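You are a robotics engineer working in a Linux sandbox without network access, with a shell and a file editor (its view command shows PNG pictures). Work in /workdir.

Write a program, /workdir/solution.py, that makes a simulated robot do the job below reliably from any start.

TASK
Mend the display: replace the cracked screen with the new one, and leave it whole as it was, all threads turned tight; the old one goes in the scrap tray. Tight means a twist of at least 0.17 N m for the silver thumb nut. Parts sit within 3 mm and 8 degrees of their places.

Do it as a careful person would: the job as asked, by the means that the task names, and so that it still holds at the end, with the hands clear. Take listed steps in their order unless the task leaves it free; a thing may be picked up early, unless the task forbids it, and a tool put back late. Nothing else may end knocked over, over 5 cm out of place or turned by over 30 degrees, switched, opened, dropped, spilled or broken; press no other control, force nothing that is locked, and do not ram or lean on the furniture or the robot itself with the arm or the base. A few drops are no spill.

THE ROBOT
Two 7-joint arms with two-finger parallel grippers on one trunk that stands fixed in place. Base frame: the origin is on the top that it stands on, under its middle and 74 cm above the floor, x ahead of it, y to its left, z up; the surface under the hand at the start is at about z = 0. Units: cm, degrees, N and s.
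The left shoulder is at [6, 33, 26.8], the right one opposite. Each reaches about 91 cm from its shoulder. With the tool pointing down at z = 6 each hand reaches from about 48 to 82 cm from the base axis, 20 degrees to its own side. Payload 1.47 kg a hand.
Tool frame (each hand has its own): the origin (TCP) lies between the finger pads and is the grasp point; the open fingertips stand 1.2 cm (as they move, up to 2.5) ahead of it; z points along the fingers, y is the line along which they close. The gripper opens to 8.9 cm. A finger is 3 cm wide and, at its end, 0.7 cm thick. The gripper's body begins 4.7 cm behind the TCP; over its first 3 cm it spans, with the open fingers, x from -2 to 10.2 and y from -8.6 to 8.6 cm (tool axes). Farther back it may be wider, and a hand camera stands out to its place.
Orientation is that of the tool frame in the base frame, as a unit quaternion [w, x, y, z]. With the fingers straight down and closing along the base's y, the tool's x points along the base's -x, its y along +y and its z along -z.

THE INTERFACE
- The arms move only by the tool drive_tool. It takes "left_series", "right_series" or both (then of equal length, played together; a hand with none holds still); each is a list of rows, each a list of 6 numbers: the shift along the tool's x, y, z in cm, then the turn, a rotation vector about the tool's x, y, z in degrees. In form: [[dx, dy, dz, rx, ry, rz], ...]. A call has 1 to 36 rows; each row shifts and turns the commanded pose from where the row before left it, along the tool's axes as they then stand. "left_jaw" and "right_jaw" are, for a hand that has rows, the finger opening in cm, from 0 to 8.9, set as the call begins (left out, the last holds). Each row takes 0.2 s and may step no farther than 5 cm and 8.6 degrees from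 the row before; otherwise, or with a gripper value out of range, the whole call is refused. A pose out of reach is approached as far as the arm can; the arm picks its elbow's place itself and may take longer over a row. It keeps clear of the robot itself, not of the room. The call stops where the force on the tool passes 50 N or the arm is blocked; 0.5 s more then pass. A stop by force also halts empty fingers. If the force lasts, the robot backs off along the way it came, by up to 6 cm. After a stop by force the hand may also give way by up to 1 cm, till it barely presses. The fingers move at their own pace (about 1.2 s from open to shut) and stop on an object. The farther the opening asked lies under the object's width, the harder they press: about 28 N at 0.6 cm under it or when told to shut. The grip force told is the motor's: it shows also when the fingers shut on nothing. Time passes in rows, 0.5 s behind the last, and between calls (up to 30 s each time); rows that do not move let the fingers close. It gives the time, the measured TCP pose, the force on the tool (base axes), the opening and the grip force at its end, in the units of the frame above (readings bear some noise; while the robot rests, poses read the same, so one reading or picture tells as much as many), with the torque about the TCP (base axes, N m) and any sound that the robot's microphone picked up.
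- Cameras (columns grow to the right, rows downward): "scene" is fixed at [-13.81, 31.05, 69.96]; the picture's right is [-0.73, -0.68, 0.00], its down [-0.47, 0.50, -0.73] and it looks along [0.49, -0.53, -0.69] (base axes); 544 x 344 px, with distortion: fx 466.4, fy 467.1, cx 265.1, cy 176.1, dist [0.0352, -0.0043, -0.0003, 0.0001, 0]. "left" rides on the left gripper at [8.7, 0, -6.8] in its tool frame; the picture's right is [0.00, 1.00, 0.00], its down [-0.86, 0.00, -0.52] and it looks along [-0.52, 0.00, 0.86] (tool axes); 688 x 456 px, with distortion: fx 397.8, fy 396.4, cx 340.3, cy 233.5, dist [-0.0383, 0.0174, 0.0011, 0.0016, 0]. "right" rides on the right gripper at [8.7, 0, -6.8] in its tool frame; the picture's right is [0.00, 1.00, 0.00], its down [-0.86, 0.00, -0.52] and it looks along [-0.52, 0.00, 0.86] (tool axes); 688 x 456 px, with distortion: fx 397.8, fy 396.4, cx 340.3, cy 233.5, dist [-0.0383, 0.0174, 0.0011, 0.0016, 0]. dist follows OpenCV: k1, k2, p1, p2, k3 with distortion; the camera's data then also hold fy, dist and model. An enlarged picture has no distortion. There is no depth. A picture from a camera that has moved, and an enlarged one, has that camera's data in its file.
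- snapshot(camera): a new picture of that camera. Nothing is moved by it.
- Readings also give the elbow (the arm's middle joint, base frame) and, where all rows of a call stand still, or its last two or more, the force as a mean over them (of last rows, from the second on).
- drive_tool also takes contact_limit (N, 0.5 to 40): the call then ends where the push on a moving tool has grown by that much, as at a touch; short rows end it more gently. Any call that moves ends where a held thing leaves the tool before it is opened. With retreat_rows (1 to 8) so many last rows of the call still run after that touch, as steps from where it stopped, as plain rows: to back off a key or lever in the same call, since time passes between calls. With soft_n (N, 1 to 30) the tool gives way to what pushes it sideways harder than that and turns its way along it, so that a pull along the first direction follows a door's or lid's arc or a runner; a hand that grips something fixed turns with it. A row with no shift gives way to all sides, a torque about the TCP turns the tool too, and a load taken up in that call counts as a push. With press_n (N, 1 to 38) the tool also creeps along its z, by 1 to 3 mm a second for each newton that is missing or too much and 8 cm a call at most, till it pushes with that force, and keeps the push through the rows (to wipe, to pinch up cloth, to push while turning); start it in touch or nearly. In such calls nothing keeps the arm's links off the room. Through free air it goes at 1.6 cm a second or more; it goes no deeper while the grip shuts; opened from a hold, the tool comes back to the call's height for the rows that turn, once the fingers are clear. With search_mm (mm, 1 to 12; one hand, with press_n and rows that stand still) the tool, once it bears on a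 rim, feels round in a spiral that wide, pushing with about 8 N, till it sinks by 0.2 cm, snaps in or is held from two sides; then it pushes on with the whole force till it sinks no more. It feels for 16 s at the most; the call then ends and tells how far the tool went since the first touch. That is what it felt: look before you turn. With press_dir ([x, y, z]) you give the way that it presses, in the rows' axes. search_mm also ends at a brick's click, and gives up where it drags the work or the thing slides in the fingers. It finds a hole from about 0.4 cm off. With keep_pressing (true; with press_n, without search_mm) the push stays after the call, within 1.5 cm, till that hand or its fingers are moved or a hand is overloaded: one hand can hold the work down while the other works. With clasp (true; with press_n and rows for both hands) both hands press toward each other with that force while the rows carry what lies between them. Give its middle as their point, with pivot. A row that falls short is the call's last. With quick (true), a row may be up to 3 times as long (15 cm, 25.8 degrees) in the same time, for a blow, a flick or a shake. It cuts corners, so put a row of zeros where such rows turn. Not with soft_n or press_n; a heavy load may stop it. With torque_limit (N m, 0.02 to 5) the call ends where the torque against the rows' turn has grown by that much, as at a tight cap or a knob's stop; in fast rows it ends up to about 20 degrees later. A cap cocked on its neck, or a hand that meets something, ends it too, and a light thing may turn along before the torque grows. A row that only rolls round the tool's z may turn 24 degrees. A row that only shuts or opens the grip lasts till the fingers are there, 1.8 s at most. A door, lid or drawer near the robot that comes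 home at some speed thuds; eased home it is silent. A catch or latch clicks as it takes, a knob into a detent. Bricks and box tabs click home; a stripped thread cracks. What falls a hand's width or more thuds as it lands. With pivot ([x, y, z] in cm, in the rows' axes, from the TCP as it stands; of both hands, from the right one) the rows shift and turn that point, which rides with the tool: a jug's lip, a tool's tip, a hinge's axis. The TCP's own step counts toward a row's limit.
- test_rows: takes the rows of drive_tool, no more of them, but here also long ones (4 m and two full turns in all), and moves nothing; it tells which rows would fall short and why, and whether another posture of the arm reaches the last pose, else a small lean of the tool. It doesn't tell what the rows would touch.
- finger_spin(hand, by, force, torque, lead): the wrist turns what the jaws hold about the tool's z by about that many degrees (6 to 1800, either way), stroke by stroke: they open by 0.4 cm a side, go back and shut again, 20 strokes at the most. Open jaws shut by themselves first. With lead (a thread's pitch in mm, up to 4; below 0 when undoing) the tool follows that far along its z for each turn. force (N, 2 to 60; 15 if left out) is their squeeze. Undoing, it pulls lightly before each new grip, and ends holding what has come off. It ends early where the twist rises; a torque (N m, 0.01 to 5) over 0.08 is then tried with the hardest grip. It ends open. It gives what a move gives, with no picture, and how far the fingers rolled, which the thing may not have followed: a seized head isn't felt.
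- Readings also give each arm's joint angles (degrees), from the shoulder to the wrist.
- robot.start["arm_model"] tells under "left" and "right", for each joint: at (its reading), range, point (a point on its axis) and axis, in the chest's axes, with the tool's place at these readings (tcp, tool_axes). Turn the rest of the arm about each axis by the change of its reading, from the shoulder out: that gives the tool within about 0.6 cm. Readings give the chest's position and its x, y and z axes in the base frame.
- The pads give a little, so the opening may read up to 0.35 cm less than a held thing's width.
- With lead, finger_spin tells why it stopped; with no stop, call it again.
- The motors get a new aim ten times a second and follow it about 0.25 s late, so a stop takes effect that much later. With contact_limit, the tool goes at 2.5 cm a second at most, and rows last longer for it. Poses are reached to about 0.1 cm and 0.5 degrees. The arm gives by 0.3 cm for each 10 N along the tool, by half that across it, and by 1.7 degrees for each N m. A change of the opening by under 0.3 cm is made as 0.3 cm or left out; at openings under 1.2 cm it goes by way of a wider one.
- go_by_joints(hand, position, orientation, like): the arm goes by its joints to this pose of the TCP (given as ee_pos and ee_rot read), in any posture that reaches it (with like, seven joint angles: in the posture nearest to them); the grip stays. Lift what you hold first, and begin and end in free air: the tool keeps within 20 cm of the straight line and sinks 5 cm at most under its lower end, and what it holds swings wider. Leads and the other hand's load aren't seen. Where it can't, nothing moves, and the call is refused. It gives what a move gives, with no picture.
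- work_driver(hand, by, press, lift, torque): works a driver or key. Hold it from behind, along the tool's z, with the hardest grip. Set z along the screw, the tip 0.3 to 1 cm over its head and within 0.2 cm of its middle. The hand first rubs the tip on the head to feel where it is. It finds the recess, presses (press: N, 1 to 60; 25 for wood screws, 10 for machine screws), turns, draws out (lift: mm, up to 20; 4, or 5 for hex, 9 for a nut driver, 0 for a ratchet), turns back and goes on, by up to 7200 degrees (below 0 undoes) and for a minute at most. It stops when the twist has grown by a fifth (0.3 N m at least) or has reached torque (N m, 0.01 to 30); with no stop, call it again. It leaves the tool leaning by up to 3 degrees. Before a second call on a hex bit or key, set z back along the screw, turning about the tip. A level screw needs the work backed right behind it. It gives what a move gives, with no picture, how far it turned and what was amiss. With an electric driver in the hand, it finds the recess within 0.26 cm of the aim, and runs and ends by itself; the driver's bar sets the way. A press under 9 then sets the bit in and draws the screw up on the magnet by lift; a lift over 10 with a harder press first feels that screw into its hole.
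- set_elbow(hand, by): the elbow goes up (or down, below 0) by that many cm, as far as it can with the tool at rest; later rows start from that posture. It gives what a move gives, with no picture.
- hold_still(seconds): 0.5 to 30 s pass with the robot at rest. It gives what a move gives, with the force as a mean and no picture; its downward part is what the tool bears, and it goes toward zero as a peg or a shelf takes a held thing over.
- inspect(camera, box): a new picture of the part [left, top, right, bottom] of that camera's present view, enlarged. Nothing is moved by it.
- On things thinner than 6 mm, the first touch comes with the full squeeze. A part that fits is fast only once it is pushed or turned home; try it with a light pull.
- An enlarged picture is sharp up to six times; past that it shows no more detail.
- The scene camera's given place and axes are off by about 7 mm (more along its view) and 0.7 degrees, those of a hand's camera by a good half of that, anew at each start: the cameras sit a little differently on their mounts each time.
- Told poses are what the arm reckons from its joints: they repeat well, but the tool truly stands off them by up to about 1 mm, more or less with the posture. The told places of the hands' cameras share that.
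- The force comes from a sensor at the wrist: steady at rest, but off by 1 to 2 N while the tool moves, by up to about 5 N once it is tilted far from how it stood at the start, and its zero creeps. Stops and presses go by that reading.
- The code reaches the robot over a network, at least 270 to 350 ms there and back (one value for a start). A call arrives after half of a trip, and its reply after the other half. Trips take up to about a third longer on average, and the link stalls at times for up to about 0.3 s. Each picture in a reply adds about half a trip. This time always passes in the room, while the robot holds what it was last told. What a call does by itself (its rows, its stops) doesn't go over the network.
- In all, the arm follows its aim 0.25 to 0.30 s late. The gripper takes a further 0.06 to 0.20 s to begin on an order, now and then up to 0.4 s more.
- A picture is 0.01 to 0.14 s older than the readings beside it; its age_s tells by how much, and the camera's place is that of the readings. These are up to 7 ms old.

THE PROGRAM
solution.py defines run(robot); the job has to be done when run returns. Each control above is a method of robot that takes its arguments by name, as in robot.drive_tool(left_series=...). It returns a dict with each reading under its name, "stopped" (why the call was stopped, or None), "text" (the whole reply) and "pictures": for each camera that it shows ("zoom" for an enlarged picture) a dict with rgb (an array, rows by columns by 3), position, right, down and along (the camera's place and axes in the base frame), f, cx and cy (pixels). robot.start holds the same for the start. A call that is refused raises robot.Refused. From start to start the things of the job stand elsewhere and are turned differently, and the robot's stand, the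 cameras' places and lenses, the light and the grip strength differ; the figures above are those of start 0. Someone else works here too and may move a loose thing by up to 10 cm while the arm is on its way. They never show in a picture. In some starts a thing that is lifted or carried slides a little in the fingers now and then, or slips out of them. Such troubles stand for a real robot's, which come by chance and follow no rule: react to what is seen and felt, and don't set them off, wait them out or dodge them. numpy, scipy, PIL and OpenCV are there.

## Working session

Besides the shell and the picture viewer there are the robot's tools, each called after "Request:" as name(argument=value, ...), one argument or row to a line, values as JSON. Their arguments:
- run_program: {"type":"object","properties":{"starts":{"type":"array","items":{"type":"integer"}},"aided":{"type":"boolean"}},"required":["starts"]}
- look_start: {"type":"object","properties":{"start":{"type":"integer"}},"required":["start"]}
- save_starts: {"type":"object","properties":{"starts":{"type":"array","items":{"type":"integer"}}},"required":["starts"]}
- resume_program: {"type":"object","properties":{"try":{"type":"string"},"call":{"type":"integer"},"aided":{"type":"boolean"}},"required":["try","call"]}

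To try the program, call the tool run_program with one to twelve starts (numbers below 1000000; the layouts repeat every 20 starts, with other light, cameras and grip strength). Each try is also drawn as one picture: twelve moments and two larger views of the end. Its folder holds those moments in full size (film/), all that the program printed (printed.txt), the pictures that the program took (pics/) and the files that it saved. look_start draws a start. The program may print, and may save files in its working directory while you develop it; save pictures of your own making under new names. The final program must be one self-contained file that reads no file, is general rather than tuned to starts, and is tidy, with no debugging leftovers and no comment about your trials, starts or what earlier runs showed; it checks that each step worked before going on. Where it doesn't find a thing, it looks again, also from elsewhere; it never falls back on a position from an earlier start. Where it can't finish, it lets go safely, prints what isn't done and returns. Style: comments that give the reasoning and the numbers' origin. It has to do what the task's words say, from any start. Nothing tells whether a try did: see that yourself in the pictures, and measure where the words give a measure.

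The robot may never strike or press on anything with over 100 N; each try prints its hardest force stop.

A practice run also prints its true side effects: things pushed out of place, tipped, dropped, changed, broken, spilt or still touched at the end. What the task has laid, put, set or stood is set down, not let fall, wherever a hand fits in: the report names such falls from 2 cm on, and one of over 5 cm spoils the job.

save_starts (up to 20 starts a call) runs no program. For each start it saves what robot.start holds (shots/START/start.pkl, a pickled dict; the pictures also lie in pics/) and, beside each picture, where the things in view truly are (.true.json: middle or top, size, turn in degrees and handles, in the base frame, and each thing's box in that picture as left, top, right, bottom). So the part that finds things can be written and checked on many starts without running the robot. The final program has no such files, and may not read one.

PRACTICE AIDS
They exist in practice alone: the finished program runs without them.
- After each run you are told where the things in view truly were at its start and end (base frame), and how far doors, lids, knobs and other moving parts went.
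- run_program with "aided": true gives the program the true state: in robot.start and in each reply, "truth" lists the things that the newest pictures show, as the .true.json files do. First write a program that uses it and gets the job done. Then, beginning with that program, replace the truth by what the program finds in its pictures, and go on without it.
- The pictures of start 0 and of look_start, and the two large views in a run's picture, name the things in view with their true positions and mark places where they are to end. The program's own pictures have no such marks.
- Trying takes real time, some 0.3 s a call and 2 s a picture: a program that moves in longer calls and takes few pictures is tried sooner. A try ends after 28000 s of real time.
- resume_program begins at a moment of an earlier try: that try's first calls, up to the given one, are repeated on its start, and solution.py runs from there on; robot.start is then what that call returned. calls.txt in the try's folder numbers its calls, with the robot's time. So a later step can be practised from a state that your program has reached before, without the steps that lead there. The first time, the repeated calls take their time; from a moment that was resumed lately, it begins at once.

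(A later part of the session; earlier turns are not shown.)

```bash
cd /workdir/w; ls; wc -l p*.py; cat build.sh; ls ../runs | tail -20
```

```text
a.png
aided1.py
aided2.py
aided3.py
b.png
build.sh
cal.pkl
data.py
dev.py
dev2.py
ev.sh
hook.txt
hook2.txt
kin.py
lib0.py
lib1.py
lib2.py
m0.png
m1.png
mont.py
o1.txt
o2.txt
p.sh
p1_core.py
p2_shapes.py
p3_arm.py
p3_v4.py
p4_job.py
p4_old.py
p4_v2.py
p4_v3.py
p4_v4.py
p4_v5.py
p9_debug.py
rec.txt
resume.py
resume2.py
s1.py
sol_020.py
sol_036.py
st.py
sum.py
t0.py
t1.py
t10.py
t11.py
t12.py
t13.py
t14.py
t15.py
t16.py
t17.py
t18.py
t19.py
t2.py
t20.py
t21.py
t22.py
t3.py
t4.py
t5.py
t6.py
t7.py
t8.py
t9.py
x1.py
x2.py
   374 p1_core.py
   104 p2_shapes.py
   225 p3_arm.py
   198 p3_v4.py
   846 p4_job.py
   564 p4_old.py
   705 p4_v2.py
   748 p4_v3.py
   824 p4_v4.py
   839 p4_v5.py
   110 p9_debug.py
  5537 total
# usage: sh build.sh            -> final ;  sh build.sh "SEED=1; MAX_DROPS=0; DROP={}" -> dev
cd /workdir/w; cat p1_core.py p2_shapes.py p3_arm.py p4_job.py > ../solution.py
if [ -n "$1" ]; then cat p9_debug.py >> ../solution.py; echo "$1" >> ../solution.py; fi
python -c "import ast;ast.parse(open('/workdir/solution.py').read())"; python -m pyflakes ../solution.py 2>/dev/null | head; wc -l ../solution.py
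047_start17
048_start17
049_start2
050_start2
051_start0
052_start17
053_start17
054_start50
054_start51
054_start52
054_start53
054_start54
054_start55
054_start56
054_start57
054_start58
054_start59
054_start65
054_start68
055_start54
```

```bash
cd /workdir/w; cat p1_core.py p2_shapes.py
```

```text
import contextlib
import itertools
import re

import cv2
import numpy as np
from scipy.optimize import least_squares
from scipy.spatial.transform import Rotation

UP = np.array([0.0, 0.0, 1.0])


# ---------------------------------------------------------------- poses

def frame(pose):
    """Axes (as columns) of one or many poses [x, y, z, yaw, pitch, roll]."""
    pose = np.asarray(pose)
    angles = np.radians(np.moveaxis(pose[..., 3:], -1, 0))
    (ca, cb, cc), (sa, sb, sc) = np.cos(angles), np.sin(angles)
    cells = [ca * cb, ca * sb * sc - sa * cc, ca * sb * cc + sa * sc,
             sa * cb, sa * sb * sc + ca * cc, sa * sb * cc - ca * sc,
             -sb, cb * sc, cb * cc]
    return np.stack(cells, -1).reshape(pose.shape[:-1] + (3, 3))


def pose_of(place, axes):
    return np.r_[place, Rotation.from_matrix(axes).as_euler("ZYX", degrees=True)]


def flat(x, y, z, yaw):
    return np.array([x, y, z, yaw, 0.0, 0.0])


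def shifted(pose, by):
    """The pose changed by [along, across, up, yaw, pitch, roll]; by may hold many changes."""
    by = np.asarray(by, float)
    if by.shape[-1] < 6:
        by = np.r_[by, np.zeros(6 - len(by))]
    c, s = np.cos(np.radians(pose[3])), np.sin(np.radians(pose[3]))
    out = pose + by
    out[..., 0] = pose[0] + c * by[..., 0] - s * by[..., 1]
    out[..., 1] = pose[1] + s * by[..., 0] + c * by[..., 1]
    return out


def to_base(pose, points):
    return np.asarray(points, float) @ frame(pose).T + pose[:3]


def to_own(pose, points):
    return (np.asarray(points, float) - pose[:3]) @ frame(pose)


def tilt(pose):
    return np.degrees(np.arccos(np.clip(frame(pose)[2, 2], -1, 1)))


def wrap(angle, period=360.0):
    return (angle + period / 2) % period - period / 2


def apart(a, b):
    return float(np.hypot(a[0] - b[0], a[1] - b[1]))


def fingertip(opening):
    """How far the fingertips stand ahead of the TCP. The fingers swing on 5.5 cm links:
    1.28 cm when open, 2.6 cm when shut, as felt against the table."""
    return np.sqrt(5.5 ** 2 - (opening / 2 - 0.9) ** 2) - 2.92


# ---------------------------------------------------------------- shapes

TABLE, DARK, LIGHT, WARM, GREENISH, PLAIN = range(6)


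class Shape:
    """A thing as the camera knows it: points on its edges and patches of its colours.
    Its origin is the middle of its underside and its x runs along its length.
    A match of at least sure counts as the thing; clutter in its place stays below that."""

    def __init__(self, length, width, height, sure):
        self.size = np.array([length, width, height])
        self.sure = sure
        self.edges = np.zeros((0, 7))     # x, y, z, outward x, outward y, wall, shade
        self.patches = np.zeros((0, 4))   # x, y, z, colour class

    def _add(self, xy, outward, z, wall, shade):
        rest = np.tile([wall, shade], (len(xy), 1))
        self.edges = np.vstack([self.edges, np.c_[xy, np.full(len(xy), z), outward, rest]])
        return self

    def box(self, x0, x1, y0, y1, z, wall=0.0, shade=0, hollow=False, sides="xXyY", count=24):
        """A rectangle at height z, with count points a side. A wall of that depth hangs from it,
        whose foot is the outline when it faces the camera. Shade is 1 where the outward side
        is known to be the brighter and -1 where it is the darker."""
        for side in sides:
            lo, hi = (y0, y1) if side in "xX" else (x0, x1)
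            run = np.linspace(lo, hi, count + 2)[1:-1]
            at = np.full(len(run), {"x": x0, "X": x1, "y": y0, "Y": y1}[side])
            sign = (1 if side.isupper() else -1) * (-1 if hollow else 1)
            xy, outward = (np.c_[at, run], [sign, 0]) if side in "xX" else (np.c_[run, at], [0, sign])
            self._add(xy, np.tile(outward, (len(run), 1)), z, wall, shade)
        return self

    def ring(self, x, radius, z, wall=0.0, shade=0, count=12):
        turn = np.arange(count) * 2 * np.pi / count
        outward = np.c_[np.cos(turn), np.sin(turn)]
        return self._add(outward * radius + [x, 0], outward, z, wall, shade)

    def paint(self, colour, xs, ys, z):
        self.patches = np.vstack([self.patches, [(x, y, z, colour) for x in xs for y in ys]])
        return self

    def outline(self, eye, pick=slice(None)):
        """Edge points and the directions of their edges as seen from eye (own axes, one or many)."""
        edges = self.edges[pick]
        outward = np.c_[edges[:, 3:5], np.zeros(len(edges))]
        facing = eye @ outward.T > (edges[:, :3] * outward).sum(1)
        return edges[:, :3] - (facing * edges[:, 5])[..., None] * UP, np.cross(UP, outward)


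# ---------------------------------------------------------------- pictures

class View:
    """One picture of a hand camera, undistorted, with the fingers masked out."""

    BINS = 8

    def __init__(self, picture, tcp, tool, opening, lens):
        self.lens = lens
        self.focal = np.array([picture["f"], picture.get("fy", picture["f"])])
        self.centre = np.array([picture["cx"], picture["cy"]])
        matrix = np.array([[self.focal[0], 0, self.centre[0]], [0, self.focal[1], self.centre[1]], [0, 0, 1]])
        dist = np.array(picture.get("dist", np.zeros(5)), float)
        rgb = np.asarray(picture["rgb"], np.float32)
        self.rgb = cv2.undistort(rgb, matrix, dist)
        self.told_place = np.array(picture["position"], float)
        told_axes = np.array([picture["right"], picture["down"], picture["along"]]).T
        self.told_axes = Rotation.from_matrix(told_axes).as_matrix()
        clear = (cv2.undistort(np.ones(rgb.shape[:2], np.float32), matrix, dist) > 0.99).astype(np.uint8)
        tip = fingertip(opening)
        for side in (-1, 1):
            # A finger is 3 cm wide and 0.7 cm thick at its end and thickens toward its links.
            corners = [(x, side * (opening / 2 + y), z) for x in (-1.5, 1.5)
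                       for y, z in ((0, tip - 0.1), (0.6, tip - 0.1), (0, -4.5), (1.4, -4.5), (1.0, tip - 2.0))]
            pixels = self.project(tcp + np.array(corners) @ tool.T)
            cv2.fillConvexPoly(clear, cv2.convexHull(np.int32(np.round(pixels))), 0)
        self.clear = cv2.erode(clear, np.ones((5, 5), np.uint8), borderValue=0)
        self.smooth = cv2.GaussianBlur(self.rgb, (0, 0), 0.8)
        self._maps = {}

    def camera(self, error=None):
        """True place and axes: the told ones, corrected by the mount's error."""
        error = self.lens.error if error is None else error
        turn = Rotation.from_rotvec(np.radians(error[3:])).as_matrix()
        return self.told_place + self.told_axes @ error[:3], self.told_axes @ turn

    def project(self, points, error=None):
        place, axes = self.camera(error)
        seen = (points - place) @ axes
        return seen[..., :2] / np.maximum(seen[..., 2:], 0.5) * self.focal + self.centre

    @staticmethod
    def sample(image, pixels):
        pixels = np.asarray(pixels, np.float32)
        grid = pixels if pixels.ndim == 3 else pixels[None]
        found = cv2.remap(image, grid, None, cv2.INTER_LINEAR)
        return found if pixels.ndim == 3 else found[0]

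    def colours(self):
        """Per pixel and colour class, how much the pixel looks like it, from 0 to 1."""
        tone, level = tone_and_level(cv2.GaussianBlur(self.rgb, (0, 0), 1.5))
        off = np.linalg.norm(tone - self.lens.table_tone, axis=-1) / np.linalg.norm(self.lens.table_tone)
        table = np.clip((0.6 - off) / 0.3, 0, 1)
        warm = np.clip((tone[..., 0] - 0.15) / 0.25, 0, 1)
        dark = np.clip((1.05 - level / self.lens.table_level) / 0.35, 0, 1)
        rest = (1 - table) * (1 - warm)
        # The window makes whatever lies behind it 2 to 6 % greener; the circuit board is far greener.
        # Greys are 0.47 warmer than the table. Through the window the table looks halfway to grey,
        # which counts as much; the cream jig and rack lie beyond grey and are green of themselves.
        warmer, green = np.moveaxis(tone - self.lens.table_tone, -1, 0)
        green = green + np.interp(warmer, [0.04, 0.2, 0.43, 0.47, 1.47], [0, 0.02, 0, 0, -0.4])
        greenish = np.clip((green - 0.004) / 0.02, 0, 1) * (green < 0.15)
        return np.float32([table, rest * dark, rest * (1 - dark), warm, greenish, 1 - greenish])

    def edge_strength(self):
        """Per direction, a soft 0..1 measure of an edge; 4 grey levels a pixel count half,
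        which is well over the grain and under the clear window's faint outline."""
        soft = cv2.GaussianBlur(self.rgb, (0, 0), 1.2)
        gx, gy = (cv2.Sobel(soft, cv2.CV_32F, *d, scale=1 / 8) for d in ((1, 0), (0, 1)))
        xx, yy, xy = (gx * gx).sum(-1), (gy * gy).sum(-1), (gx * gy).sum(-1)
        power = np.hypot(xx - yy, 2 * xy)
        angle = np.arctan2(2 * xy, xx - yy) / 2
        ridge = power >= 0.55 * cv2.dilate(power, np.ones((3, 3), np.uint8))
        strength = power / (power + 4.0 ** 2) * ridge * self.clear
        return np.float32([strength * np.clip(1.6 - np.abs(wrap(angle - k * np.pi / self.BINS, np.pi))
                                              * self.BINS / np.pi, 0, 1) for k in range(self.BINS)])

    def maps(self, reach):
        """Edge and colour maps that forgive a miss of about reach pixels, stacked for lookups."""
        reach = int(np.clip(round(reach), 1, 24))
        if not self._maps:
            self._maps[0] = self.edge_strength(), self.colours()
        if reach not in self._maps:
            edges, colours = self._maps[0]
            disc = cv2.getStructuringElement(cv2.MORPH_ELLIPSE, (reach // 2 * 2 + 1,) * 2)
            layers = [cv2.GaussianBlur(cv2.dilate(e, disc), (0, 0), 0.3 + reach / 3) for e in edges]
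            layers += [cv2.GaussianBlur(c, (0, 0), reach / 2) for c in colours]
            # What is hidden or out of the picture speaks neither for nor against a pose.
            self._maps = {0: self._maps[0], reach: np.where(self.clear, np.float32(layers), np.float32(0.35))}
        return self._maps[reach]

    def score(self, shape, poses, slack):
        """How well each of many poses matches, when edges may be missed by about slack cm."""
        place, axes = self.camera()
        maps = self.maps(slack * self.focal[0] / np.linalg.norm(np.median(poses[:, :3], 0) - place))
        rows, columns = maps.shape[1:]
        pick = np.linspace(0, len(shape.edges) - 1, min(len(shape.edges), 72)).astype(int)

        def look_up(seen, layer):
            depth = np.maximum(seen[..., 2], 0.5)
            u = np.clip(seen[..., 0] / depth * self.focal[0] + self.centre[0] + 0.5, 0, columns - 1)
            v = np.clip(seen[..., 1] / depth * self.focal[1] + self.centre[1] + 0.5, 0, rows - 1)
            return maps[layer, v.astype(np.int32), u.astype(np.int32)].mean(1)

        scores = []
        for batch in np.array_split(poses, len(poses) // 2000 + 1):
            own = frame(batch)
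            turn = np.float32(own.transpose(0, 2, 1) @ axes)
            origin = np.float32((batch[:, :3] - place) @ axes)[:, None]
            points, run = shape.outline(((place - batch[:, :3])[:, None] @ own)[:, 0], pick)
            seen, run = np.float32(points) @ turn + origin, np.float32(run) @ turn
            du, dv = (run[..., k] * seen[..., 2] - seen[..., k] * run[..., 2] for k in (0, 1))
            layer = np.rint(np.arctan2(du, -dv) * (self.BINS / np.pi)).astype(np.int32) % self.BINS
            score = look_up(seen, layer)
            if len(shape.patches):
                seen = np.float32(shape.patches[:, :3]) @ turn + origin
                score = 0.6 * score + 0.4 * look_up(seen, self.BINS + shape.patches[:, 3].astype(int))
            scores.append(score)
        return np.concatenate(scores)

    def colour_match(self, shape, pose):
        """For each of the shape's colour patches that can be seen, how well it has its colour."""
        pixels = self.project(to_base(pose, shape.patches[:, :3]))
        maps = self.maps(3)[self.BINS:]
        found = [self.sample(maps[int(colour)], [pixel])[0] for pixel, colour in zip(pixels, shape.patches[:, 3])]
        return np.array(found)[self.sample(self.clear, pixels) > 0]

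    def match(self, shape, pose, reach, error=None):
        """Seeks each edge point of the shape across its edge, up to reach pixels off. Gives the
        visible points (own axes), where they were seen, the directions sought in and a weight."""
        points, run = shape.outline(to_own(pose, self.camera(error)[0]))
        at, ahead, beside = (self.project(to_base(pose, points + 0.01 * d), error) for d in (0, run, np.cross(run, UP)))
        run = (ahead - at) / np.maximum(np.linalg.norm(ahead - at, axis=1, keepdims=True), 1e-9)
        across = np.c_[-run[:, 1], run[:, 0]]
        across *= np.where(((beside - at) * across).sum(1, keepdims=True) < 0, -1, 1)
        steps = np.arange(-reach - 1.0, reach + 1.1, 0.5)
        line = at[:, None] + steps[:, None] * across[:, None]
        profile = sum(self.sample(self.smooth, line + k * run[:, None]) for k in (-1.5, 0, 1.5)) / 3
        slope = profile[:, 2:] - profile[:, :-2]
        shade = shape.edges[:, 6:7]
        strength = np.linalg.norm(slope, axis=2) * (shade * slope.sum(2) >= 0)
        before, peak, after = strength[:, :-2], strength[:, 1:-1], strength[:, 2:]
        offsets = steps[2:-2]
        is_peak = (peak >= before) & (peak > after) & (peak > 2.5)
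        best = np.argmax(is_peak * np.sqrt(peak) * np.exp(-(offsets / reach) ** 2), 1)
        before, peak, after, is_peak = (a[np.arange(len(best)), best] for a in (before, peak, after, is_peak))
        offset = offsets[best] + 0.25 * (before - after) / np.minimum(before - 2 * peak + after, -1e-6)
        visible = self.sample(self.clear, at) > 0
        weight = is_peak * peak / (peak + 4.0)
        return points[visible], (at + offset[:, None] * across)[visible], across[visible], weight[visible]


def tone_and_level(rgb):
    """Hue and saturation as two numbers that shade hardly changes, and the grey level."""
    level = rgb.mean(-1)
    tone = np.stack([rgb[..., 0] - rgb[..., 2], rgb[..., 1] - (rgb[..., 0] + rgb[..., 2]) / 2], -1)
    return tone / (level[..., None] + 20), level


class Lens:
    """What is learnt about one hand camera: its mount's error and how the table looks in it."""

    def __init__(self):
        self.error = np.zeros(6)
        self.table_tone = None
        self.table_level = None

    def learn_table(self, view):
        """The table fills most of a picture from above, so its colour is the commonest."""
        tone, level = tone_and_level(view.smooth[view.clear > 0][::7])
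        counts, xs, ys = np.histogram2d(tone[:, 0], tone[:, 1], 40, [[-1.5, 1.5]] * 2)
        counts[18:22, 18:22] = 0    # greys: the leaflet, the floor and the robot
        i, j = np.unravel_index(np.argmax(cv2.blur(counts, (3, 3))), counts.shape)
        near = np.linalg.norm(tone - [xs[i:i + 2].mean(), ys[j:j + 2].mean()], axis=1) < 0.15
        self.table_tone, self.table_level = np.median(tone[near], 0), np.median(level[near])


# ---------------------------------------------------------------- finding things

def search(views, shape, guess, spread, settle=None):
    """The best matching pose within guess +- spread: random poses, then ever finer rounds about
    the best of them. settle gives many poses their heights and tells which of them can be."""
    rng = np.random.default_rng(0)
    spread = np.array(spread, float)
    length, width, _ = shape.size
    # The change of each number that moves the outline by about 1 cm.
    unit = np.array([1, 1, 1.5, np.degrees(2 / length), np.degrees(3 / length), np.degrees(3 / width)])
    slack = float(np.clip((spread / unit).max() / 3, 0.1, 0.5))
    count = int(np.clip(3 * np.prod(1 + 2 * spread / unit / slack), 1500, 500000))
    changes = rng.uniform(-1, 1, (count, 6)) * spread
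    while True:
        poses = shifted(guess, changes)
        if settle is not None:
            poses[:, 2], keep = settle(poses)
            poses, changes = poses[keep], changes[keep]
        if not len(poses):
            return None
        order = np.argsort(-sum(view.score(shape, poses, slack) for view in views))
        if slack < 0.07:
            return poses[order[0]]
        best = changes[order[:int(np.clip(len(order) / 40, 40, 2500))]]
        noise = rng.normal(size=(16, len(best), 6)) * unit * slack * 0.45
        noise[0] = 0
        changes = np.clip(best + noise, -spread, spread).reshape(-1, 6)
        slack *= 0.6


def refine(views, shape, pose, spread, lens=None):
    """Fits the pose to the edges in the views to a fraction of a pixel; with lens, that camera's
    mount too. Gives the pose and the share of the outline that was seen where it should be."""
    spreads = np.r_[spread, np.full(6, 0.4 if lens else 0)]
    free = spreads > 0

    def unpack(x):
        change = np.zeros(12)
        change[free] = x
        return shifted(pose, change[:6]), lens.error + change[6:] if lens else None

    def misses(x, matches):
        at, error = unpack(x)
        return np.concatenate([((view.project(to_base(at, points), error) - seen) * across).sum(1)
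                               for view, (points, seen, across, _) in zip(views, matches)])

    x = np.zeros(free.sum())
    prior = np.diag(spreads[free] ** -2.0)
    for reach in (4, 3, 2, 2):
        at, error = unpack(x)
        matches = [view.match(shape, at, reach, error) for view in views]
        weight = np.concatenate([found[3] for found in matches])
        for _ in range(3):
            miss = misses(x, matches)
            slopes = np.array([(misses(x + 1e-3 * e, matches) - miss) / 1e-3 for e in np.eye(len(x))])
            trust = weight / (1 + (miss / (0.35 * reach)) ** 2) ** 2
            x -= np.linalg.solve((slopes * trust) @ slopes.T + prior, (slopes * trust) @ miss + prior @ x)
    hits = np.sum((weight > 0) & (np.abs(misses(x, matches)) < 1.5))
    at, error = unpack(x)
    if lens:
        lens.error = error
    # A thing that is more than half hidden can't get a full share.
    return at, hits / max(len(weight), 0.5 * len(shape.edges) * len(views))


def locate(views, shape, guess, spread, settle=None):
    """Pose of a thing within guess +- spread, and from 0 to 1 how well edges and colours match."""
    pose = search(views, shape, guess, spread, settle)
    if pose is None:
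        return guess, 0.0
    pose, share = refine(views, shape, pose, spread)
    if not len(shape.patches):
        return pose, share
    colours = np.concatenate([view.colour_match(shape, pose) for view in views])
    return pose, np.sqrt(share * colours.sum() / max(len(colours), 1))


# ---------------------------------------------------------------- the things
# Sizes in cm, measured on the things themselves in rectified pictures.

STUD_X, STUD_TOP = 5.6, 5.1


def nut_shape():
    # A twelve-sided nut, 2.4 across its corners and 2.32 across its flats.
    shape = Shape(2.32, 2.32, 1.5, sure=0.85).ring(0, 1.185, 1.5, count=36).ring(0, 0.32, 1.5, shade=1)
    return shape.paint(LIGHT, (-0.6, 0.6), (-0.6, 0.6), 1.5)


class TumbledNut(Shape):
    """The nut from any side: a head of 2.4 by 1.0 on a hub of 1.4 by 0.5. It is nearly round,
    so its outline turns with the eye and changes only with the eye's height."""

    def __init__(self):
        super().__init__(2.32, 2.32, 1.5, sure=0.8)

        def arc(radius, z, span, count):
            turn = np.radians(np.linspace(-span, span, count))
            return [(radius * c, radius * s, z, -s, c, 0) for c, s in zip(np.cos(turn), np.sin(turn))]

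        def flanks(radius, *heights):
            return [(0.07 * radius, side * radius, z, 0, 0, 1) for side in (-1, 1) for z in heights]

        head, hub = flanks(1.18, 0.7, 0.85, 1.0, 1.15, 1.3), flanks(0.7, 0.12, 0.25, 0.38)
        above = arc(1.18, 1.5, 172, 24) + arc(0.32, 1.5, 160, 9) + arc(1.18, 0.5, 75, 12) + head
        below = arc(1.18, 0.5, 130, 17) + arc(0.32, 0, 160, 9) + arc(1.18, 1.5, 75, 12) + head
        outlines = below + arc(0.7, 0, 167, 14) + hub, above + arc(0.7, 0, 70, 7) + hub, above
        self.outlines = np.array([np.resize(outline, (68, 6)) for outline in outlines])
        self.edges = np.zeros((68, 7))
        self.paint(LIGHT, (-0.55, 0.55), (-0.55, 0.55), 1.0)

    def outline(self, eye, pick=slice(None)):
        # From more than 25 degrees above, the head hides the hub.
        band = np.digitize(np.degrees(np.arctan2(eye[..., 2] - 1.0, np.hypot(eye[..., 0], eye[..., 1]))), [0, 25])
        toward = np.degrees(np.arctan2(eye[..., 1], eye[..., 0]))[..., None] * [0, 0, 0, 1, 0, 0]
        edges, turn = self.outlines[band][..., pick, :], frame(toward).swapaxes(-1, -2)
        return edges[..., :3] @ turn, edges[..., 3:] @ turn


def bezel_shape():
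    shape = Shape(13.2, 6.0, 0.8, sure=0.6).box(-6.6, 6.6, -3, 3, 0.8, wall=0.8, shade=1)
    shape.box(-3.2, 3.2, -2.3, 2.3, 0.8, wall=0.8, hollow=True, count=12)
    shape.ring(-STUD_X, 0.35, 0.8).ring(STUD_X, 0.35, 0.8)
    return shape.paint(DARK, (-6.1, -5, -3.8, 3.8, 5, 6.1), (-2.4, -1.5, 1.5, 2.4), 0.8)


def window_shape():
    shape = Shape(13.0, 5.6, 0.4, sure=0.58).box(-6.5, 6.5, -2.8, 2.8, 0.4, wall=0.4, count=30)
    shape.ring(-STUD_X, 0.35, 0.4).ring(STUD_X, 0.35, 0.4)
    for colour, x, y in ((GREENISH, 6.1, 2.4), (PLAIN, 7.0, 3.3)):
        shape.paint(colour, np.linspace(-5, 5, 6), (-y, y), 0.4).paint(colour, (-x, x), (-1.5, 1.5), 0.4)
    return shape.paint(GREENISH, np.linspace(-4.5, 4.5, 6), (-1, 1), 0.4)


def screen_shape():
    # The slot for the board's plug and the orange flex beside it lie at the screen's -x end.
    # Its frame's sides and bevel mirror the table, so only the top face counts.
    shape = Shape(12.8, 5.2, 0.8, sure=0.75).box(-6.39, 6.39, -2.58, 2.58, 0.8)
    shape.box(-3.3, 3.3, -2.4, 2.4, 0.8, shade=1, sides="xX", count=16)
    shape.box(-4.65, -3.8, -1.8, 0.2, 0.8, shade=1, sides="x", count=6)
    shape.ring(-STUD_X, 0.37, 0.8, count=8).ring(STUD_X, 0.37, 0.8, count=8)
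    shape.paint(LIGHT, (-5.6, 4, 5.6), (-1.6, 1.6), 0.8).paint(DARK, (-2.5, 0), (-1.5, 1.5), 0.8)
    return shape.paint(WARM, (-3.53,), (-1.5, -1, -0.5, 0), 0.8)


def studs_shape():
    # Studs 0.6 thick with a tip of 0.4; only the 0.9 cm that stays clear of the bezel is used.
    shape = Shape(2 * STUD_X, 2 * STUD_X, STUD_TOP, sure=0.6)
    for x in (-STUD_X, STUD_X):
        shape.ring(x, 0.2, STUD_TOP)
        for z in (4.4, 4.6, 4.8):
            shape.box(x - 0.05, x + 0.05, -0.3, 0.3, z, sides="yY", count=2)
    return shape


def closed_shape():
    """The display with both nuts on. Their tops are the sharpest marks on the bench."""
    shape = Shape(13.2, 6.0, 5.7, sure=0.7)
    for x in (-STUD_X, STUD_X):
        shape.ring(x, 1.185, 5.7, count=36).paint(LIGHT, (x - 0.6, x + 0.6), (-0.5, 0.5), 5.7)
    shape.box(-3.2, 3.2, -2.3, 2.3, 4.2, count=6).paint(DARK, (-6, -4, 4, 6), (-2.3, 2.3), 4.2)
    return shape.paint(TABLE, (-11, 11), (-3, 3), 0).paint(TABLE, (-5, 5), (-8, 8), 0)


def rack_shape():
    shape = Shape(20, 10, 1.2, sure=0.6).box(-10, 10, -5, 5, 0.3, wall=0.3, shade=-1)
    for y in (-3.6, 3.6):
        shape.box(-10, 10, y - 0.4, y + 0.4, 1.2, sides="yY", count=12)
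    return shape.paint(LIGHT, (-9.5, -2, 2, 6, 9), (-3.6, 0, 3.6), 0.8).paint(TABLE, (-1, 4, 9), (-7, 7), 0)


def tray_shape():
    shape = Shape(19, 12, 2.2, sure=0.6).box(-9.5, 9.5, -6, 6, 2.2, wall=2.2)
    return shape.paint(WARM, (-9, -4, 4, 9), (-5.6, 5.6), 2.2)


NUT, BEZEL, WINDOW, SCREEN = nut_shape(), bezel_shape(), window_shape(), screen_shape()
STUDS, CLOSED, RACK, TRAY = studs_shape(), closed_shape(), rack_shape(), tray_shape()
TUMBLED_NUT = TumbledNut()
```

```bash
cd /workdir/w; cat p3_arm.py; cat p9_debug.py
```

```text
# ---------------------------------------------------------------- the arms

FLIP = np.diag([-1.0, 1.0, -1.0])    # a hand that takes a thing from above, in that thing's axes
STILL = [0.0] * 6
HOVER = 12.0    # TCP height for looking and for empty travel: the tips clear the nuts by 4 cm


class Trouble(Exception):
    """A step went wrong in a way that a new attempt may put right."""


class GiveUp(Exception):
    """The job can't be finished."""


def down(yaw, lean=0.0):
    """Tool axes with the fingers down and the hand's camera looking toward yaw; lean lifts the camera's side."""
    return frame(np.array([0, 0, 0, yaw, lean, 0])) @ FLIP


def heading(axes):
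    """The yaw of tool axes. The wrist turns from -60 to 300 degrees, and not across that seam."""
    return 120 + wrap(np.degrees(np.arctan2(-axes[0, 1], axes[1, 1])) - 120)


def turn_between(a, b):
    """The rotation vector from axes a to axes b, in a's axes and in degrees."""
    return Rotation.from_matrix(a.T @ b).as_rotvec(degrees=True)


class Arm:
    """One arm. Rows are relative, so it keeps track of the pose that it has commanded."""

    def __init__(self, robot, hand, swivel):
        self.robot, self.hand = robot, hand
        self.swivel = swivel    # the third joint's angle that keeps the elbow up and out of the way
        self.model = {key: np.array(value) for key, value in robot.start["arm_model"][hand].items()}
        self.reply, self.ended = robot.start, None    # the last readings, and why the last rows ended early
        self.place, self.axes = self.measured()
        self.lens = Lens()

    def read(self, name):
        return np.array(self.reply[f"{self.hand}_{name}"], float)

    def measured(self):
        return self.read("ee_pos"), Rotation.from_quat(np.roll(self.read("ee_rot"), -1)).as_matrix()

    def opening(self):
        return float(self.read("grip_width"))

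    def look(self):
        picture = self.robot.snapshot(camera=self.hand)["pictures"][self.hand]
        return View(picture, *self.measured(), self.opening(), self.lens)

    def forward(self, joints):
        """The tool's place and axes at these joint angles."""
        turns = Rotation.from_rotvec(self.model["axis"] * (joints - self.model["at"])[:, None], degrees=True)
        place, axes = self.model["tcp"], self.model["tool_axes"].T
        for point, turn in zip(self.model["point"][::-1], turns.as_matrix()[::-1]):
            place, axes = point + turn @ (place - point), turn @ axes
        chest = np.array(self.robot.start["chest axes"]).T
        return self.robot.start["chest position"] + chest @ place, chest @ axes

    def joints_for(self, place, axes):
        """Joint angles for a pose with the elbow up, or None where that is out of reach."""
        def miss(joints):
            at, facing = self.forward(joints)
            return np.r_[at - place, turn_between(facing, axes), joints[2] - self.swivel]

        low, high = (self.model["range"] + [2, -2]).T
        # The first and the last joint both turn about the vertical, and the arms mirror each other.
        guess = self.read("joint angles")
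        guess[6] = guess[0] + (heading(axes) - 180) * (1 if self.hand == "left" else -1)
        fit = least_squares(miss, np.clip(guess, low + 1, high - 1), bounds=(low, high))
        return fit.x if np.abs(fit.fun).max() < 0.05 else None

    def reaches(self, place, axes):
        """Whether the pose is in reach with 1 cm to spare, since a stretched arm follows badly."""
        return self.joints_for(place + self.outward(place), axes) is not None

    def cheapest(self, options):
        """Of options (cost, place, axes), the pose of the cheapest that is in reach, or None."""
        for _, place, axes in sorted(options, key=lambda option: option[0])[:300]:
            above = np.array([*place[:2], max(place[2], HOVER)]), down(heading(axes))
            if self.reaches(place, axes) and self.way_to(above, (place, axes)):
                return place, axes
        return None

    def outward(self, place, mirrored=False):
        """The level direction from this arm's shoulder, or from the other's, to a place."""
        away = (place - self.model["point"][0] * [1, -1 if mirrored else 1, 1]) * [1, 1, 0]
        return away / np.linalg.norm(away)

    def rows(self, poses):
        poses = [(self.place, self.axes)] + list(poses)
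        return [np.r_[a.T @ (q - p), turn_between(a, b)] for (p, a), (q, b) in zip(poses, poses[1:])]

    def free_rows(self, rows):
        """How many of the rows the arm could follow before it met the robot or a joint's limit."""
        text = self.robot.test_rows(**{f"{self.hand}_series": np.asarray(rows, float).tolist()})["text"]
        short = re.search(r"fall short: row (\d+)", text)
        return int(short.group(1)) - 1 if short else len(rows)

    def way_to(self, *stops):
        """Poses a row apart that lead through the stops (place, axes), or None where the arm would fall short.
        Close to the other arm's foot there is no room to turn, so there the hand first steps 8 cm aside."""
        start = np.array([*self.place[:2], max(self.place[2], min(stops[0][0][2], HOVER))]), self.axes
        aside = start[0] + 8 * self.outward(self.place, mirrored=True)
        for detour in ([], [(aside, self.axes), (aside, stops[0][1])]):
            corners = [start, *detour, *stops]
            way = [pose for a, b in zip(corners, corners[1:]) for pose in line(a, b, 3)]
            rows = self.rows(way[::-1][::len(way) // 36 + 1][::-1])
            if self.free_rows(rows) == len(rows):
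                return way
        return None

    def swing(self, joints, place=None, axes=None):
        """Goes by the joints, through free air, to their pose or to the given one in that posture."""
        if place is None:
            place, axes = self.forward(np.array(joints))
        self.reply = self.robot.go_by_joints(
            hand=self.hand, position=place.tolist(), like=[float(angle) for angle in joints],
            orientation=np.roll(Rotation.from_matrix(axes).as_quat(), 1).tolist())
        self.place, self.axes = place, axes

    def drive(self, rows, jaw=None, **options):
        """Plays rows and tells whether a touch or a twist ended them early."""
        options[f"{self.hand}_series"] = np.asarray(rows, float).tolist()
        if jaw is not None:
            options[f"{self.hand}_jaw"] = float(jaw)
        self.reply = self.robot.drive_tool(**options)
        stopped = self.ended = self.reply["stopped"]
        for row in rows:
            self.place = self.place + self.axes @ row[:3]
            self.axes = self.axes @ Rotation.from_rotvec(row[3:], degrees=True).as_matrix()
        if stopped:
            # The hand gives way for a moment after a stop; where it comes to rest is the new command.
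            self.reply = self.robot.drive_tool(**{f"{self.hand}_series": [STILL] * 2})
        # Poses are reached to 0.1 cm and 0.5 degrees. A greater miss means the command has changed.
        place, axes = self.measured()
        miss, twist = np.abs(place - self.place), np.linalg.norm(turn_between(axes, self.axes))
        self.place = np.where(miss > (0.07 if stopped else [0.25, 0.25, 0.1]), place, self.place)
        self.axes = axes if twist > 0.8 else self.axes
        if stopped and "left the tool" in stopped:
            raise Trouble("it slipped out of the fingers")
        if stopped and not {"contact_limit", "torque_limit", "press_n"} & set(options):
            raise Trouble(stopped)
        if not stopped and "press_n" not in options and (miss.max() > 0.8 or twist > 5):
            raise Trouble("the arm fell short of its aim")
        return bool(stopped)

    def follow(self, poses, jaw=None, **options):
        """Drives through poses (place, axes) that lie one row apart."""
        rows = self.rows(poses)
        return any(self.drive(rows[first:first + 36], jaw, **options) for first in range(0, len(rows), 36))

    def move(self, place, axes=None, jaw=None, step=3.0, **options):
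        """Goes straight to a pose, by step cm and at most 7 degrees a row."""
        axes = self.axes if axes is None else axes
        return self.follow(line((self.place, self.axes), (np.array(place, float), axes), step), jaw, **options)

    def rise(self, height):
        if self.place[2] < height - 0.3:
            self.move([*self.place[:2], height])

    def hover(self, place, axes, jaw=None):
        """Goes up and over to a pose above everything on the bench, and lifts the elbow if it has sagged."""
        place = np.array(place, float)
        self.rise(min(place[2], HOVER))
        way = self.way_to((place, axes))
        if way is None:
            raise Trouble("the arm finds no way there")
        self.follow(way, jaw)
        joints = self.joints_for(place, axes) if abs(self.read("joint angles")[2] - self.swivel) > 5 else None
        if joints is not None:
            with contextlib.suppress(self.robot.Refused):
                self.swing(joints, place, axes)

    def look_round(self, point, height, yaws):
        """Views of a point from several sides, from as near to it as the arm gets."""
        views = []
        for axes in map(down, yaws):
            # The camera looks 31 degrees ahead, so from high up it stands back to keep the point in the middle.
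            place = np.array([*point[:2], height]) + axes[:, 0] * 0.5 * (height - HOVER)
            easier = -self.outward(place), self.outward(place, mirrored=True)
            pose = self.cheapest([(0, place, axes)] + [(by, place + by * way, axes) for by in (3, 6, 9) for way in easier])
            with contextlib.suppress(Trouble):
                if pose is not None:
                    self.hover(*pose, 8.9)
                    views.append(self.look())
        return views

    def grip(self, opening):
        self.drive([STILL], opening)

    def weight(self):
        """The downward force on the tool at rest."""
        self.drive([STILL] * 4)
        return -self.read("mean force")[2]

    def spin(self, degrees, sink=0.0, jaw=None, **options):
        """Sets the fingers, then rolls about them (clockwise from above) while sinking by so many cm."""
        count = int(np.ceil(max(abs(degrees), 1) / 24))
        rows = [STILL] * (jaw is not None) + [[0, 0, sink / count, 0, 0, degrees / count]] * count
        return self.drive(rows, jaw, **options)

    def free_roll(self):
        """How far the hand can roll back and on from here, in whole steps of 15 degrees."""
        limits = []
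        for way in (-1, 1):
            count = int((150 + way * self.read("joint angles")[6]) // 15)
            limits.append(15 * way * (self.free_rows([[0, 0, 0, 0, 0, 15 * way]] * (count + 1)) - 1))
        return limits


def line(start, end, step):
    """Poses (place, axes) along a straight way, step cm and at most 7 degrees apart."""
    shift, yaw = end[0] - start[0], heading(end[1]) - heading(start[1])
    lean = turn_between(frame(flat(0, 0, 0, yaw)) @ start[1], end[1])
    count = int(np.ceil(max(np.linalg.norm(shift) / step, (abs(yaw) + np.linalg.norm(lean)) / 7, 1)))
    return [(start[0] + part * shift,
             frame(flat(0, 0, 0, part * yaw)) @ start[1] @ Rotation.from_rotvec(part * lean, degrees=True).as_matrix())
            for part in np.arange(1, count + 1) / count]


# ======== development hook
import json, time, pickle, sys, traceback
np.set_printoptions(precision=2, suppress=True, linewidth=200)
LOG = []; CALLS = [0]; NOW = [0.0]; TRUTH = [None]; JOB = [None]
_look, _locate, _run = Arm.look, locate, run
NAMES = {id(v): k for k, v in globals().items() if isinstance(v, Shape)}
def look(self):
    v = _look(self); p, a = self.measured(); v.number = len(LOG)
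    LOG.append(dict(tag=sys._getframe(1).f_code.co_name + '<' + sys._getframe(2).f_code.co_name, hand=self.hand, t=NOW[0], p=p.tolist(), q=self.read('ee_rot').tolist(), w=self.opening(), truth=TRUTH[0], found=[], error=self.lens.error.tolist(), call=CALLS[0]))
    return v
Arm.look = look
def locate(views, shape, guess, spread, *a, **k):
    t = time.time(); pose, q = _locate(views, shape, guess, spread, *a, **k); t = time.time() - t
    n = getattr(views[-1], 'number', -1); name = NAMES.get(id(shape), '?')
    print('    #%d %s %s %s q%.2f%s%s' % (n, sys._getframe(1).f_code.co_name, name, pose, q, ' LOW' * int(q < shape.sure), ' %.0fs' % t if t > 2 else ''))
    if n >= 0: LOG[n]['found'].append((name, pose.tolist(), float(q)))
    return pose, q
def _trace(cls, name, show=lambda self, r: ''):
    f = getattr(cls, name)
    def g(self, *a, **k):
        r = f(self, *a, **k); print('  t%.0f c%d %s %s %s' % (NOW[0], CALLS[0], name, ' '.join(x.name for x in a if isinstance(x, Part)), show(self, r))); return r
    setattr(cls, name, g)
for _n in ('lay', 'fit', 'screw_on', 'unscrew', 'survey', 'stand_up', 'drag'): _trace(Job, _n)
_trace(Job, 'find_leaflet', lambda s, r: r[np.int32(1000 + 10 * (s.display[1] + np.array([-13, -6, 0, 6, 13, 19.5, 22])))] - s.display[0])
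_trace(Job, 'tighten', lambda s, r: ' '.join('%.0f' % (100 * x) for x in TQ[-16:]))
_trace(Job, 'lower', lambda s, r: '%.2f' % r); _trace(Job, 'calibrate', lambda s, r: '%s %s %s' % (r, s.left.lens.error, s.right.lens.error))
_trace(Job, 'plan_places', lambda s, r: '%s %s %s' % (s.scrap_arm.hand, s.scrap_spot[:4], [to_own(s.display, p[:3]) for p in s.parking.values()]))
_ng = Part.note_grip
def ng(s, arm, pose):
    _ng(s, arm, pose); print('  t%.0f c%d grip %s %s ov%.2f h%.0f l%.0f F%s w%.2f' % (NOW[0], CALLS[0], s.name, s.in_hand[0], fingertip(s.width) + s.height - s.in_hand[0][2], heading(arm.axes), np.degrees(np.arcsin(arm.axes[2, 0])), arm.read('wrist_force'), arm.opening()))
Part.note_grip = ng
def true_of(part):
    key = {'first nut': 'nut', 'second nut': 'nut', 'new screen': 'new', 'cracked screen': 'cracked'}.get(part.name, part.name)
    c = [t for t in TRUTH[0] or [] if key in t['name'] and 'centre' in t and 'punch' not in t['name']]
    mid = to_base(part.pose, [0, 0, part.height / 2])
    c.sort(key=lambda t: apart(t['centre'], mid))
    return 'EST %s yaw %.0f tilt %.0f' % (mid, part.pose[3], tilt(part.pose)) + (' TRUE %s yaw %s tilt %s' % (c[0]['centre'], c[0]['yaw'], c[0].get('tilt')) if c else '')
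_seek = Job.seek
def seek(s, arm, part):
    import copy
    STATES.append(dict(view=len(LOG), call=CALLS[0], part=part.name, hand=arm.hand, poses={p.name: p.pose.tolist() for p in s.parts}, parking={p.name: v.tolist() for p, v in getattr(s, 'parking', {}).items()}, leaflet=np.round(s.leaflet, 1).tolist(), slot_turned=bool(getattr(s, 'slot_turned', False)), **{k: getattr(s, k).tolist() for k in ('display', 'jig', 'rack', 'tray')}))
    try: _seek(s, arm, part)
    finally: print('  t%.0f c%d SOUGHT %s %s' % (NOW[0], CALLS[0], part.name, true_of(part)))
Job.seek = seek
STATES = []
RNG = [None]; DROPS = [0]
_carry, _follow = Job.carry, Arm.follow
def carry(s, arm, part, goal):
    rng = RNG[0]
    if DROPS[0] < MAX_DROPS and rng.random() < DROP.get(part.name.split()[-1], 0):
        n = [0]; in_lift = rng.random() < 0.15
        def follow(self, poses, jaw=None, **o):
            mine = sys._getframe(1).f_code.co_name == 'carry'
            if mine or in_lift:
                k = rng.uniform(0.15, len(poses)); i = int(k); poses = [(self.place, self.axes)] + list(poses)
                end = poses[i][0] + (k - i) * (poses[i + 1][0] - poses[i][0]), poses[i][1]
                _follow(self, poses[1:i + 1] + [end]); DROPS[0] += 1
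                ahead = poses[i + 1][0] - poses[i][0]
                try: _follow(self, [(end[0] + 0.7 * j * ahead * [1, 1, 0], end[1]) for j in (1, 2)], part.width + 1.2)
                except Trouble: pass
                print('  DROPPED', part.name, 'at', part.held_pose(*end)); arm.grip(part.width - SQUEEZE)
                raise Trouble('dropped on purpose')
            return _follow(self, poses, jaw, **o)
        Arm.follow = follow
    try: _carry(s, arm, part, goal)
    finally: Arm.follow = _follow
Job.carry = carry
_weight = Arm.weight
def weight(s):
    w = _weight(s); print('      weight %.2f z%.2f F%s' % (w, s.place[2], s.read('mean force'))); return w
Arm.weight = weight
_release = Job.release
def release(s, arm, part):
    if part.in_hand is not None and (slant(-arm.axes[:, 2]) > 3 or sys._getframe(1).f_code.co_name == 'stand_up'):
        print('      release at', arm.place, 'h%.0f l%.0f' % (heading(arm.axes), np.degrees(np.arcsin(arm.axes[2, 0]))), arm.ended, arm.read('wrist_force'))
    _release(s, arm, part)
Job.release = release
TQ = []
class Spy:
    def __init__(s, r): s._r = r; s.start = r.start; s.Refused = r.Refused
    def __getattr__(s, n):
        def f(**k):
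            CALLS[0] += 1
            try: r = getattr(s._r, n)(**k)
            except s.Refused as e: print('    REFUSED', n, e); raise
            NOW[0] = r.get('t', NOW[0])
            if n == 'snapshot': TRUTH[0] = r.get('truth')
            if n == 'drive_tool':
                if k.get('left_series', [[0] * 6])[0][5] == 3: TQ.append(r['left_wrist_torque'][2])
                ex = [l for l in r['text'].split('\n') if not l.startswith(('left_', 'right_', 'chest', 't:', 'right joints allow', 'left joints allow')) and 'changed by as much' not in l]
                if ex: print('    !! t%.0f c%d' % (NOW[0], CALLS[0]), ' '.join(ex)[:230])
            return r
        return f
_init = Job.__init__
def init(self, robot): _init(self, robot); JOB[0] = self
Job.__init__ = init
def run(robot):
    t = time.time()
    RNG[0] = np.random.default_rng([SEED, int(np.asarray(robot.start['pictures']['scene']['rgb']).sum())])
    try: _run(Spy(robot))
    except Exception: traceback.print_exc(file=sys.stdout)
    j = JOB[0]
    json.dump(dict(log=LOG, states=STATES, lens={a.hand: [a.lens.error.tolist(), None if a.lens.table_tone is None else a.lens.table_tone.tolist(), float(a.lens.table_level or 0)] for a in (j.left, j.right)}), open('log2.json', 'w'))
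    print('real %.0f robot %.0f' % (time.time() - t, NOW[0])); print(' ' * 3100 + '.')
_ways = Job.ways_out
def ways(s, part):
    for w in _ways(s, part): print('    way_out', w); yield w
Job.ways_out = ways
```

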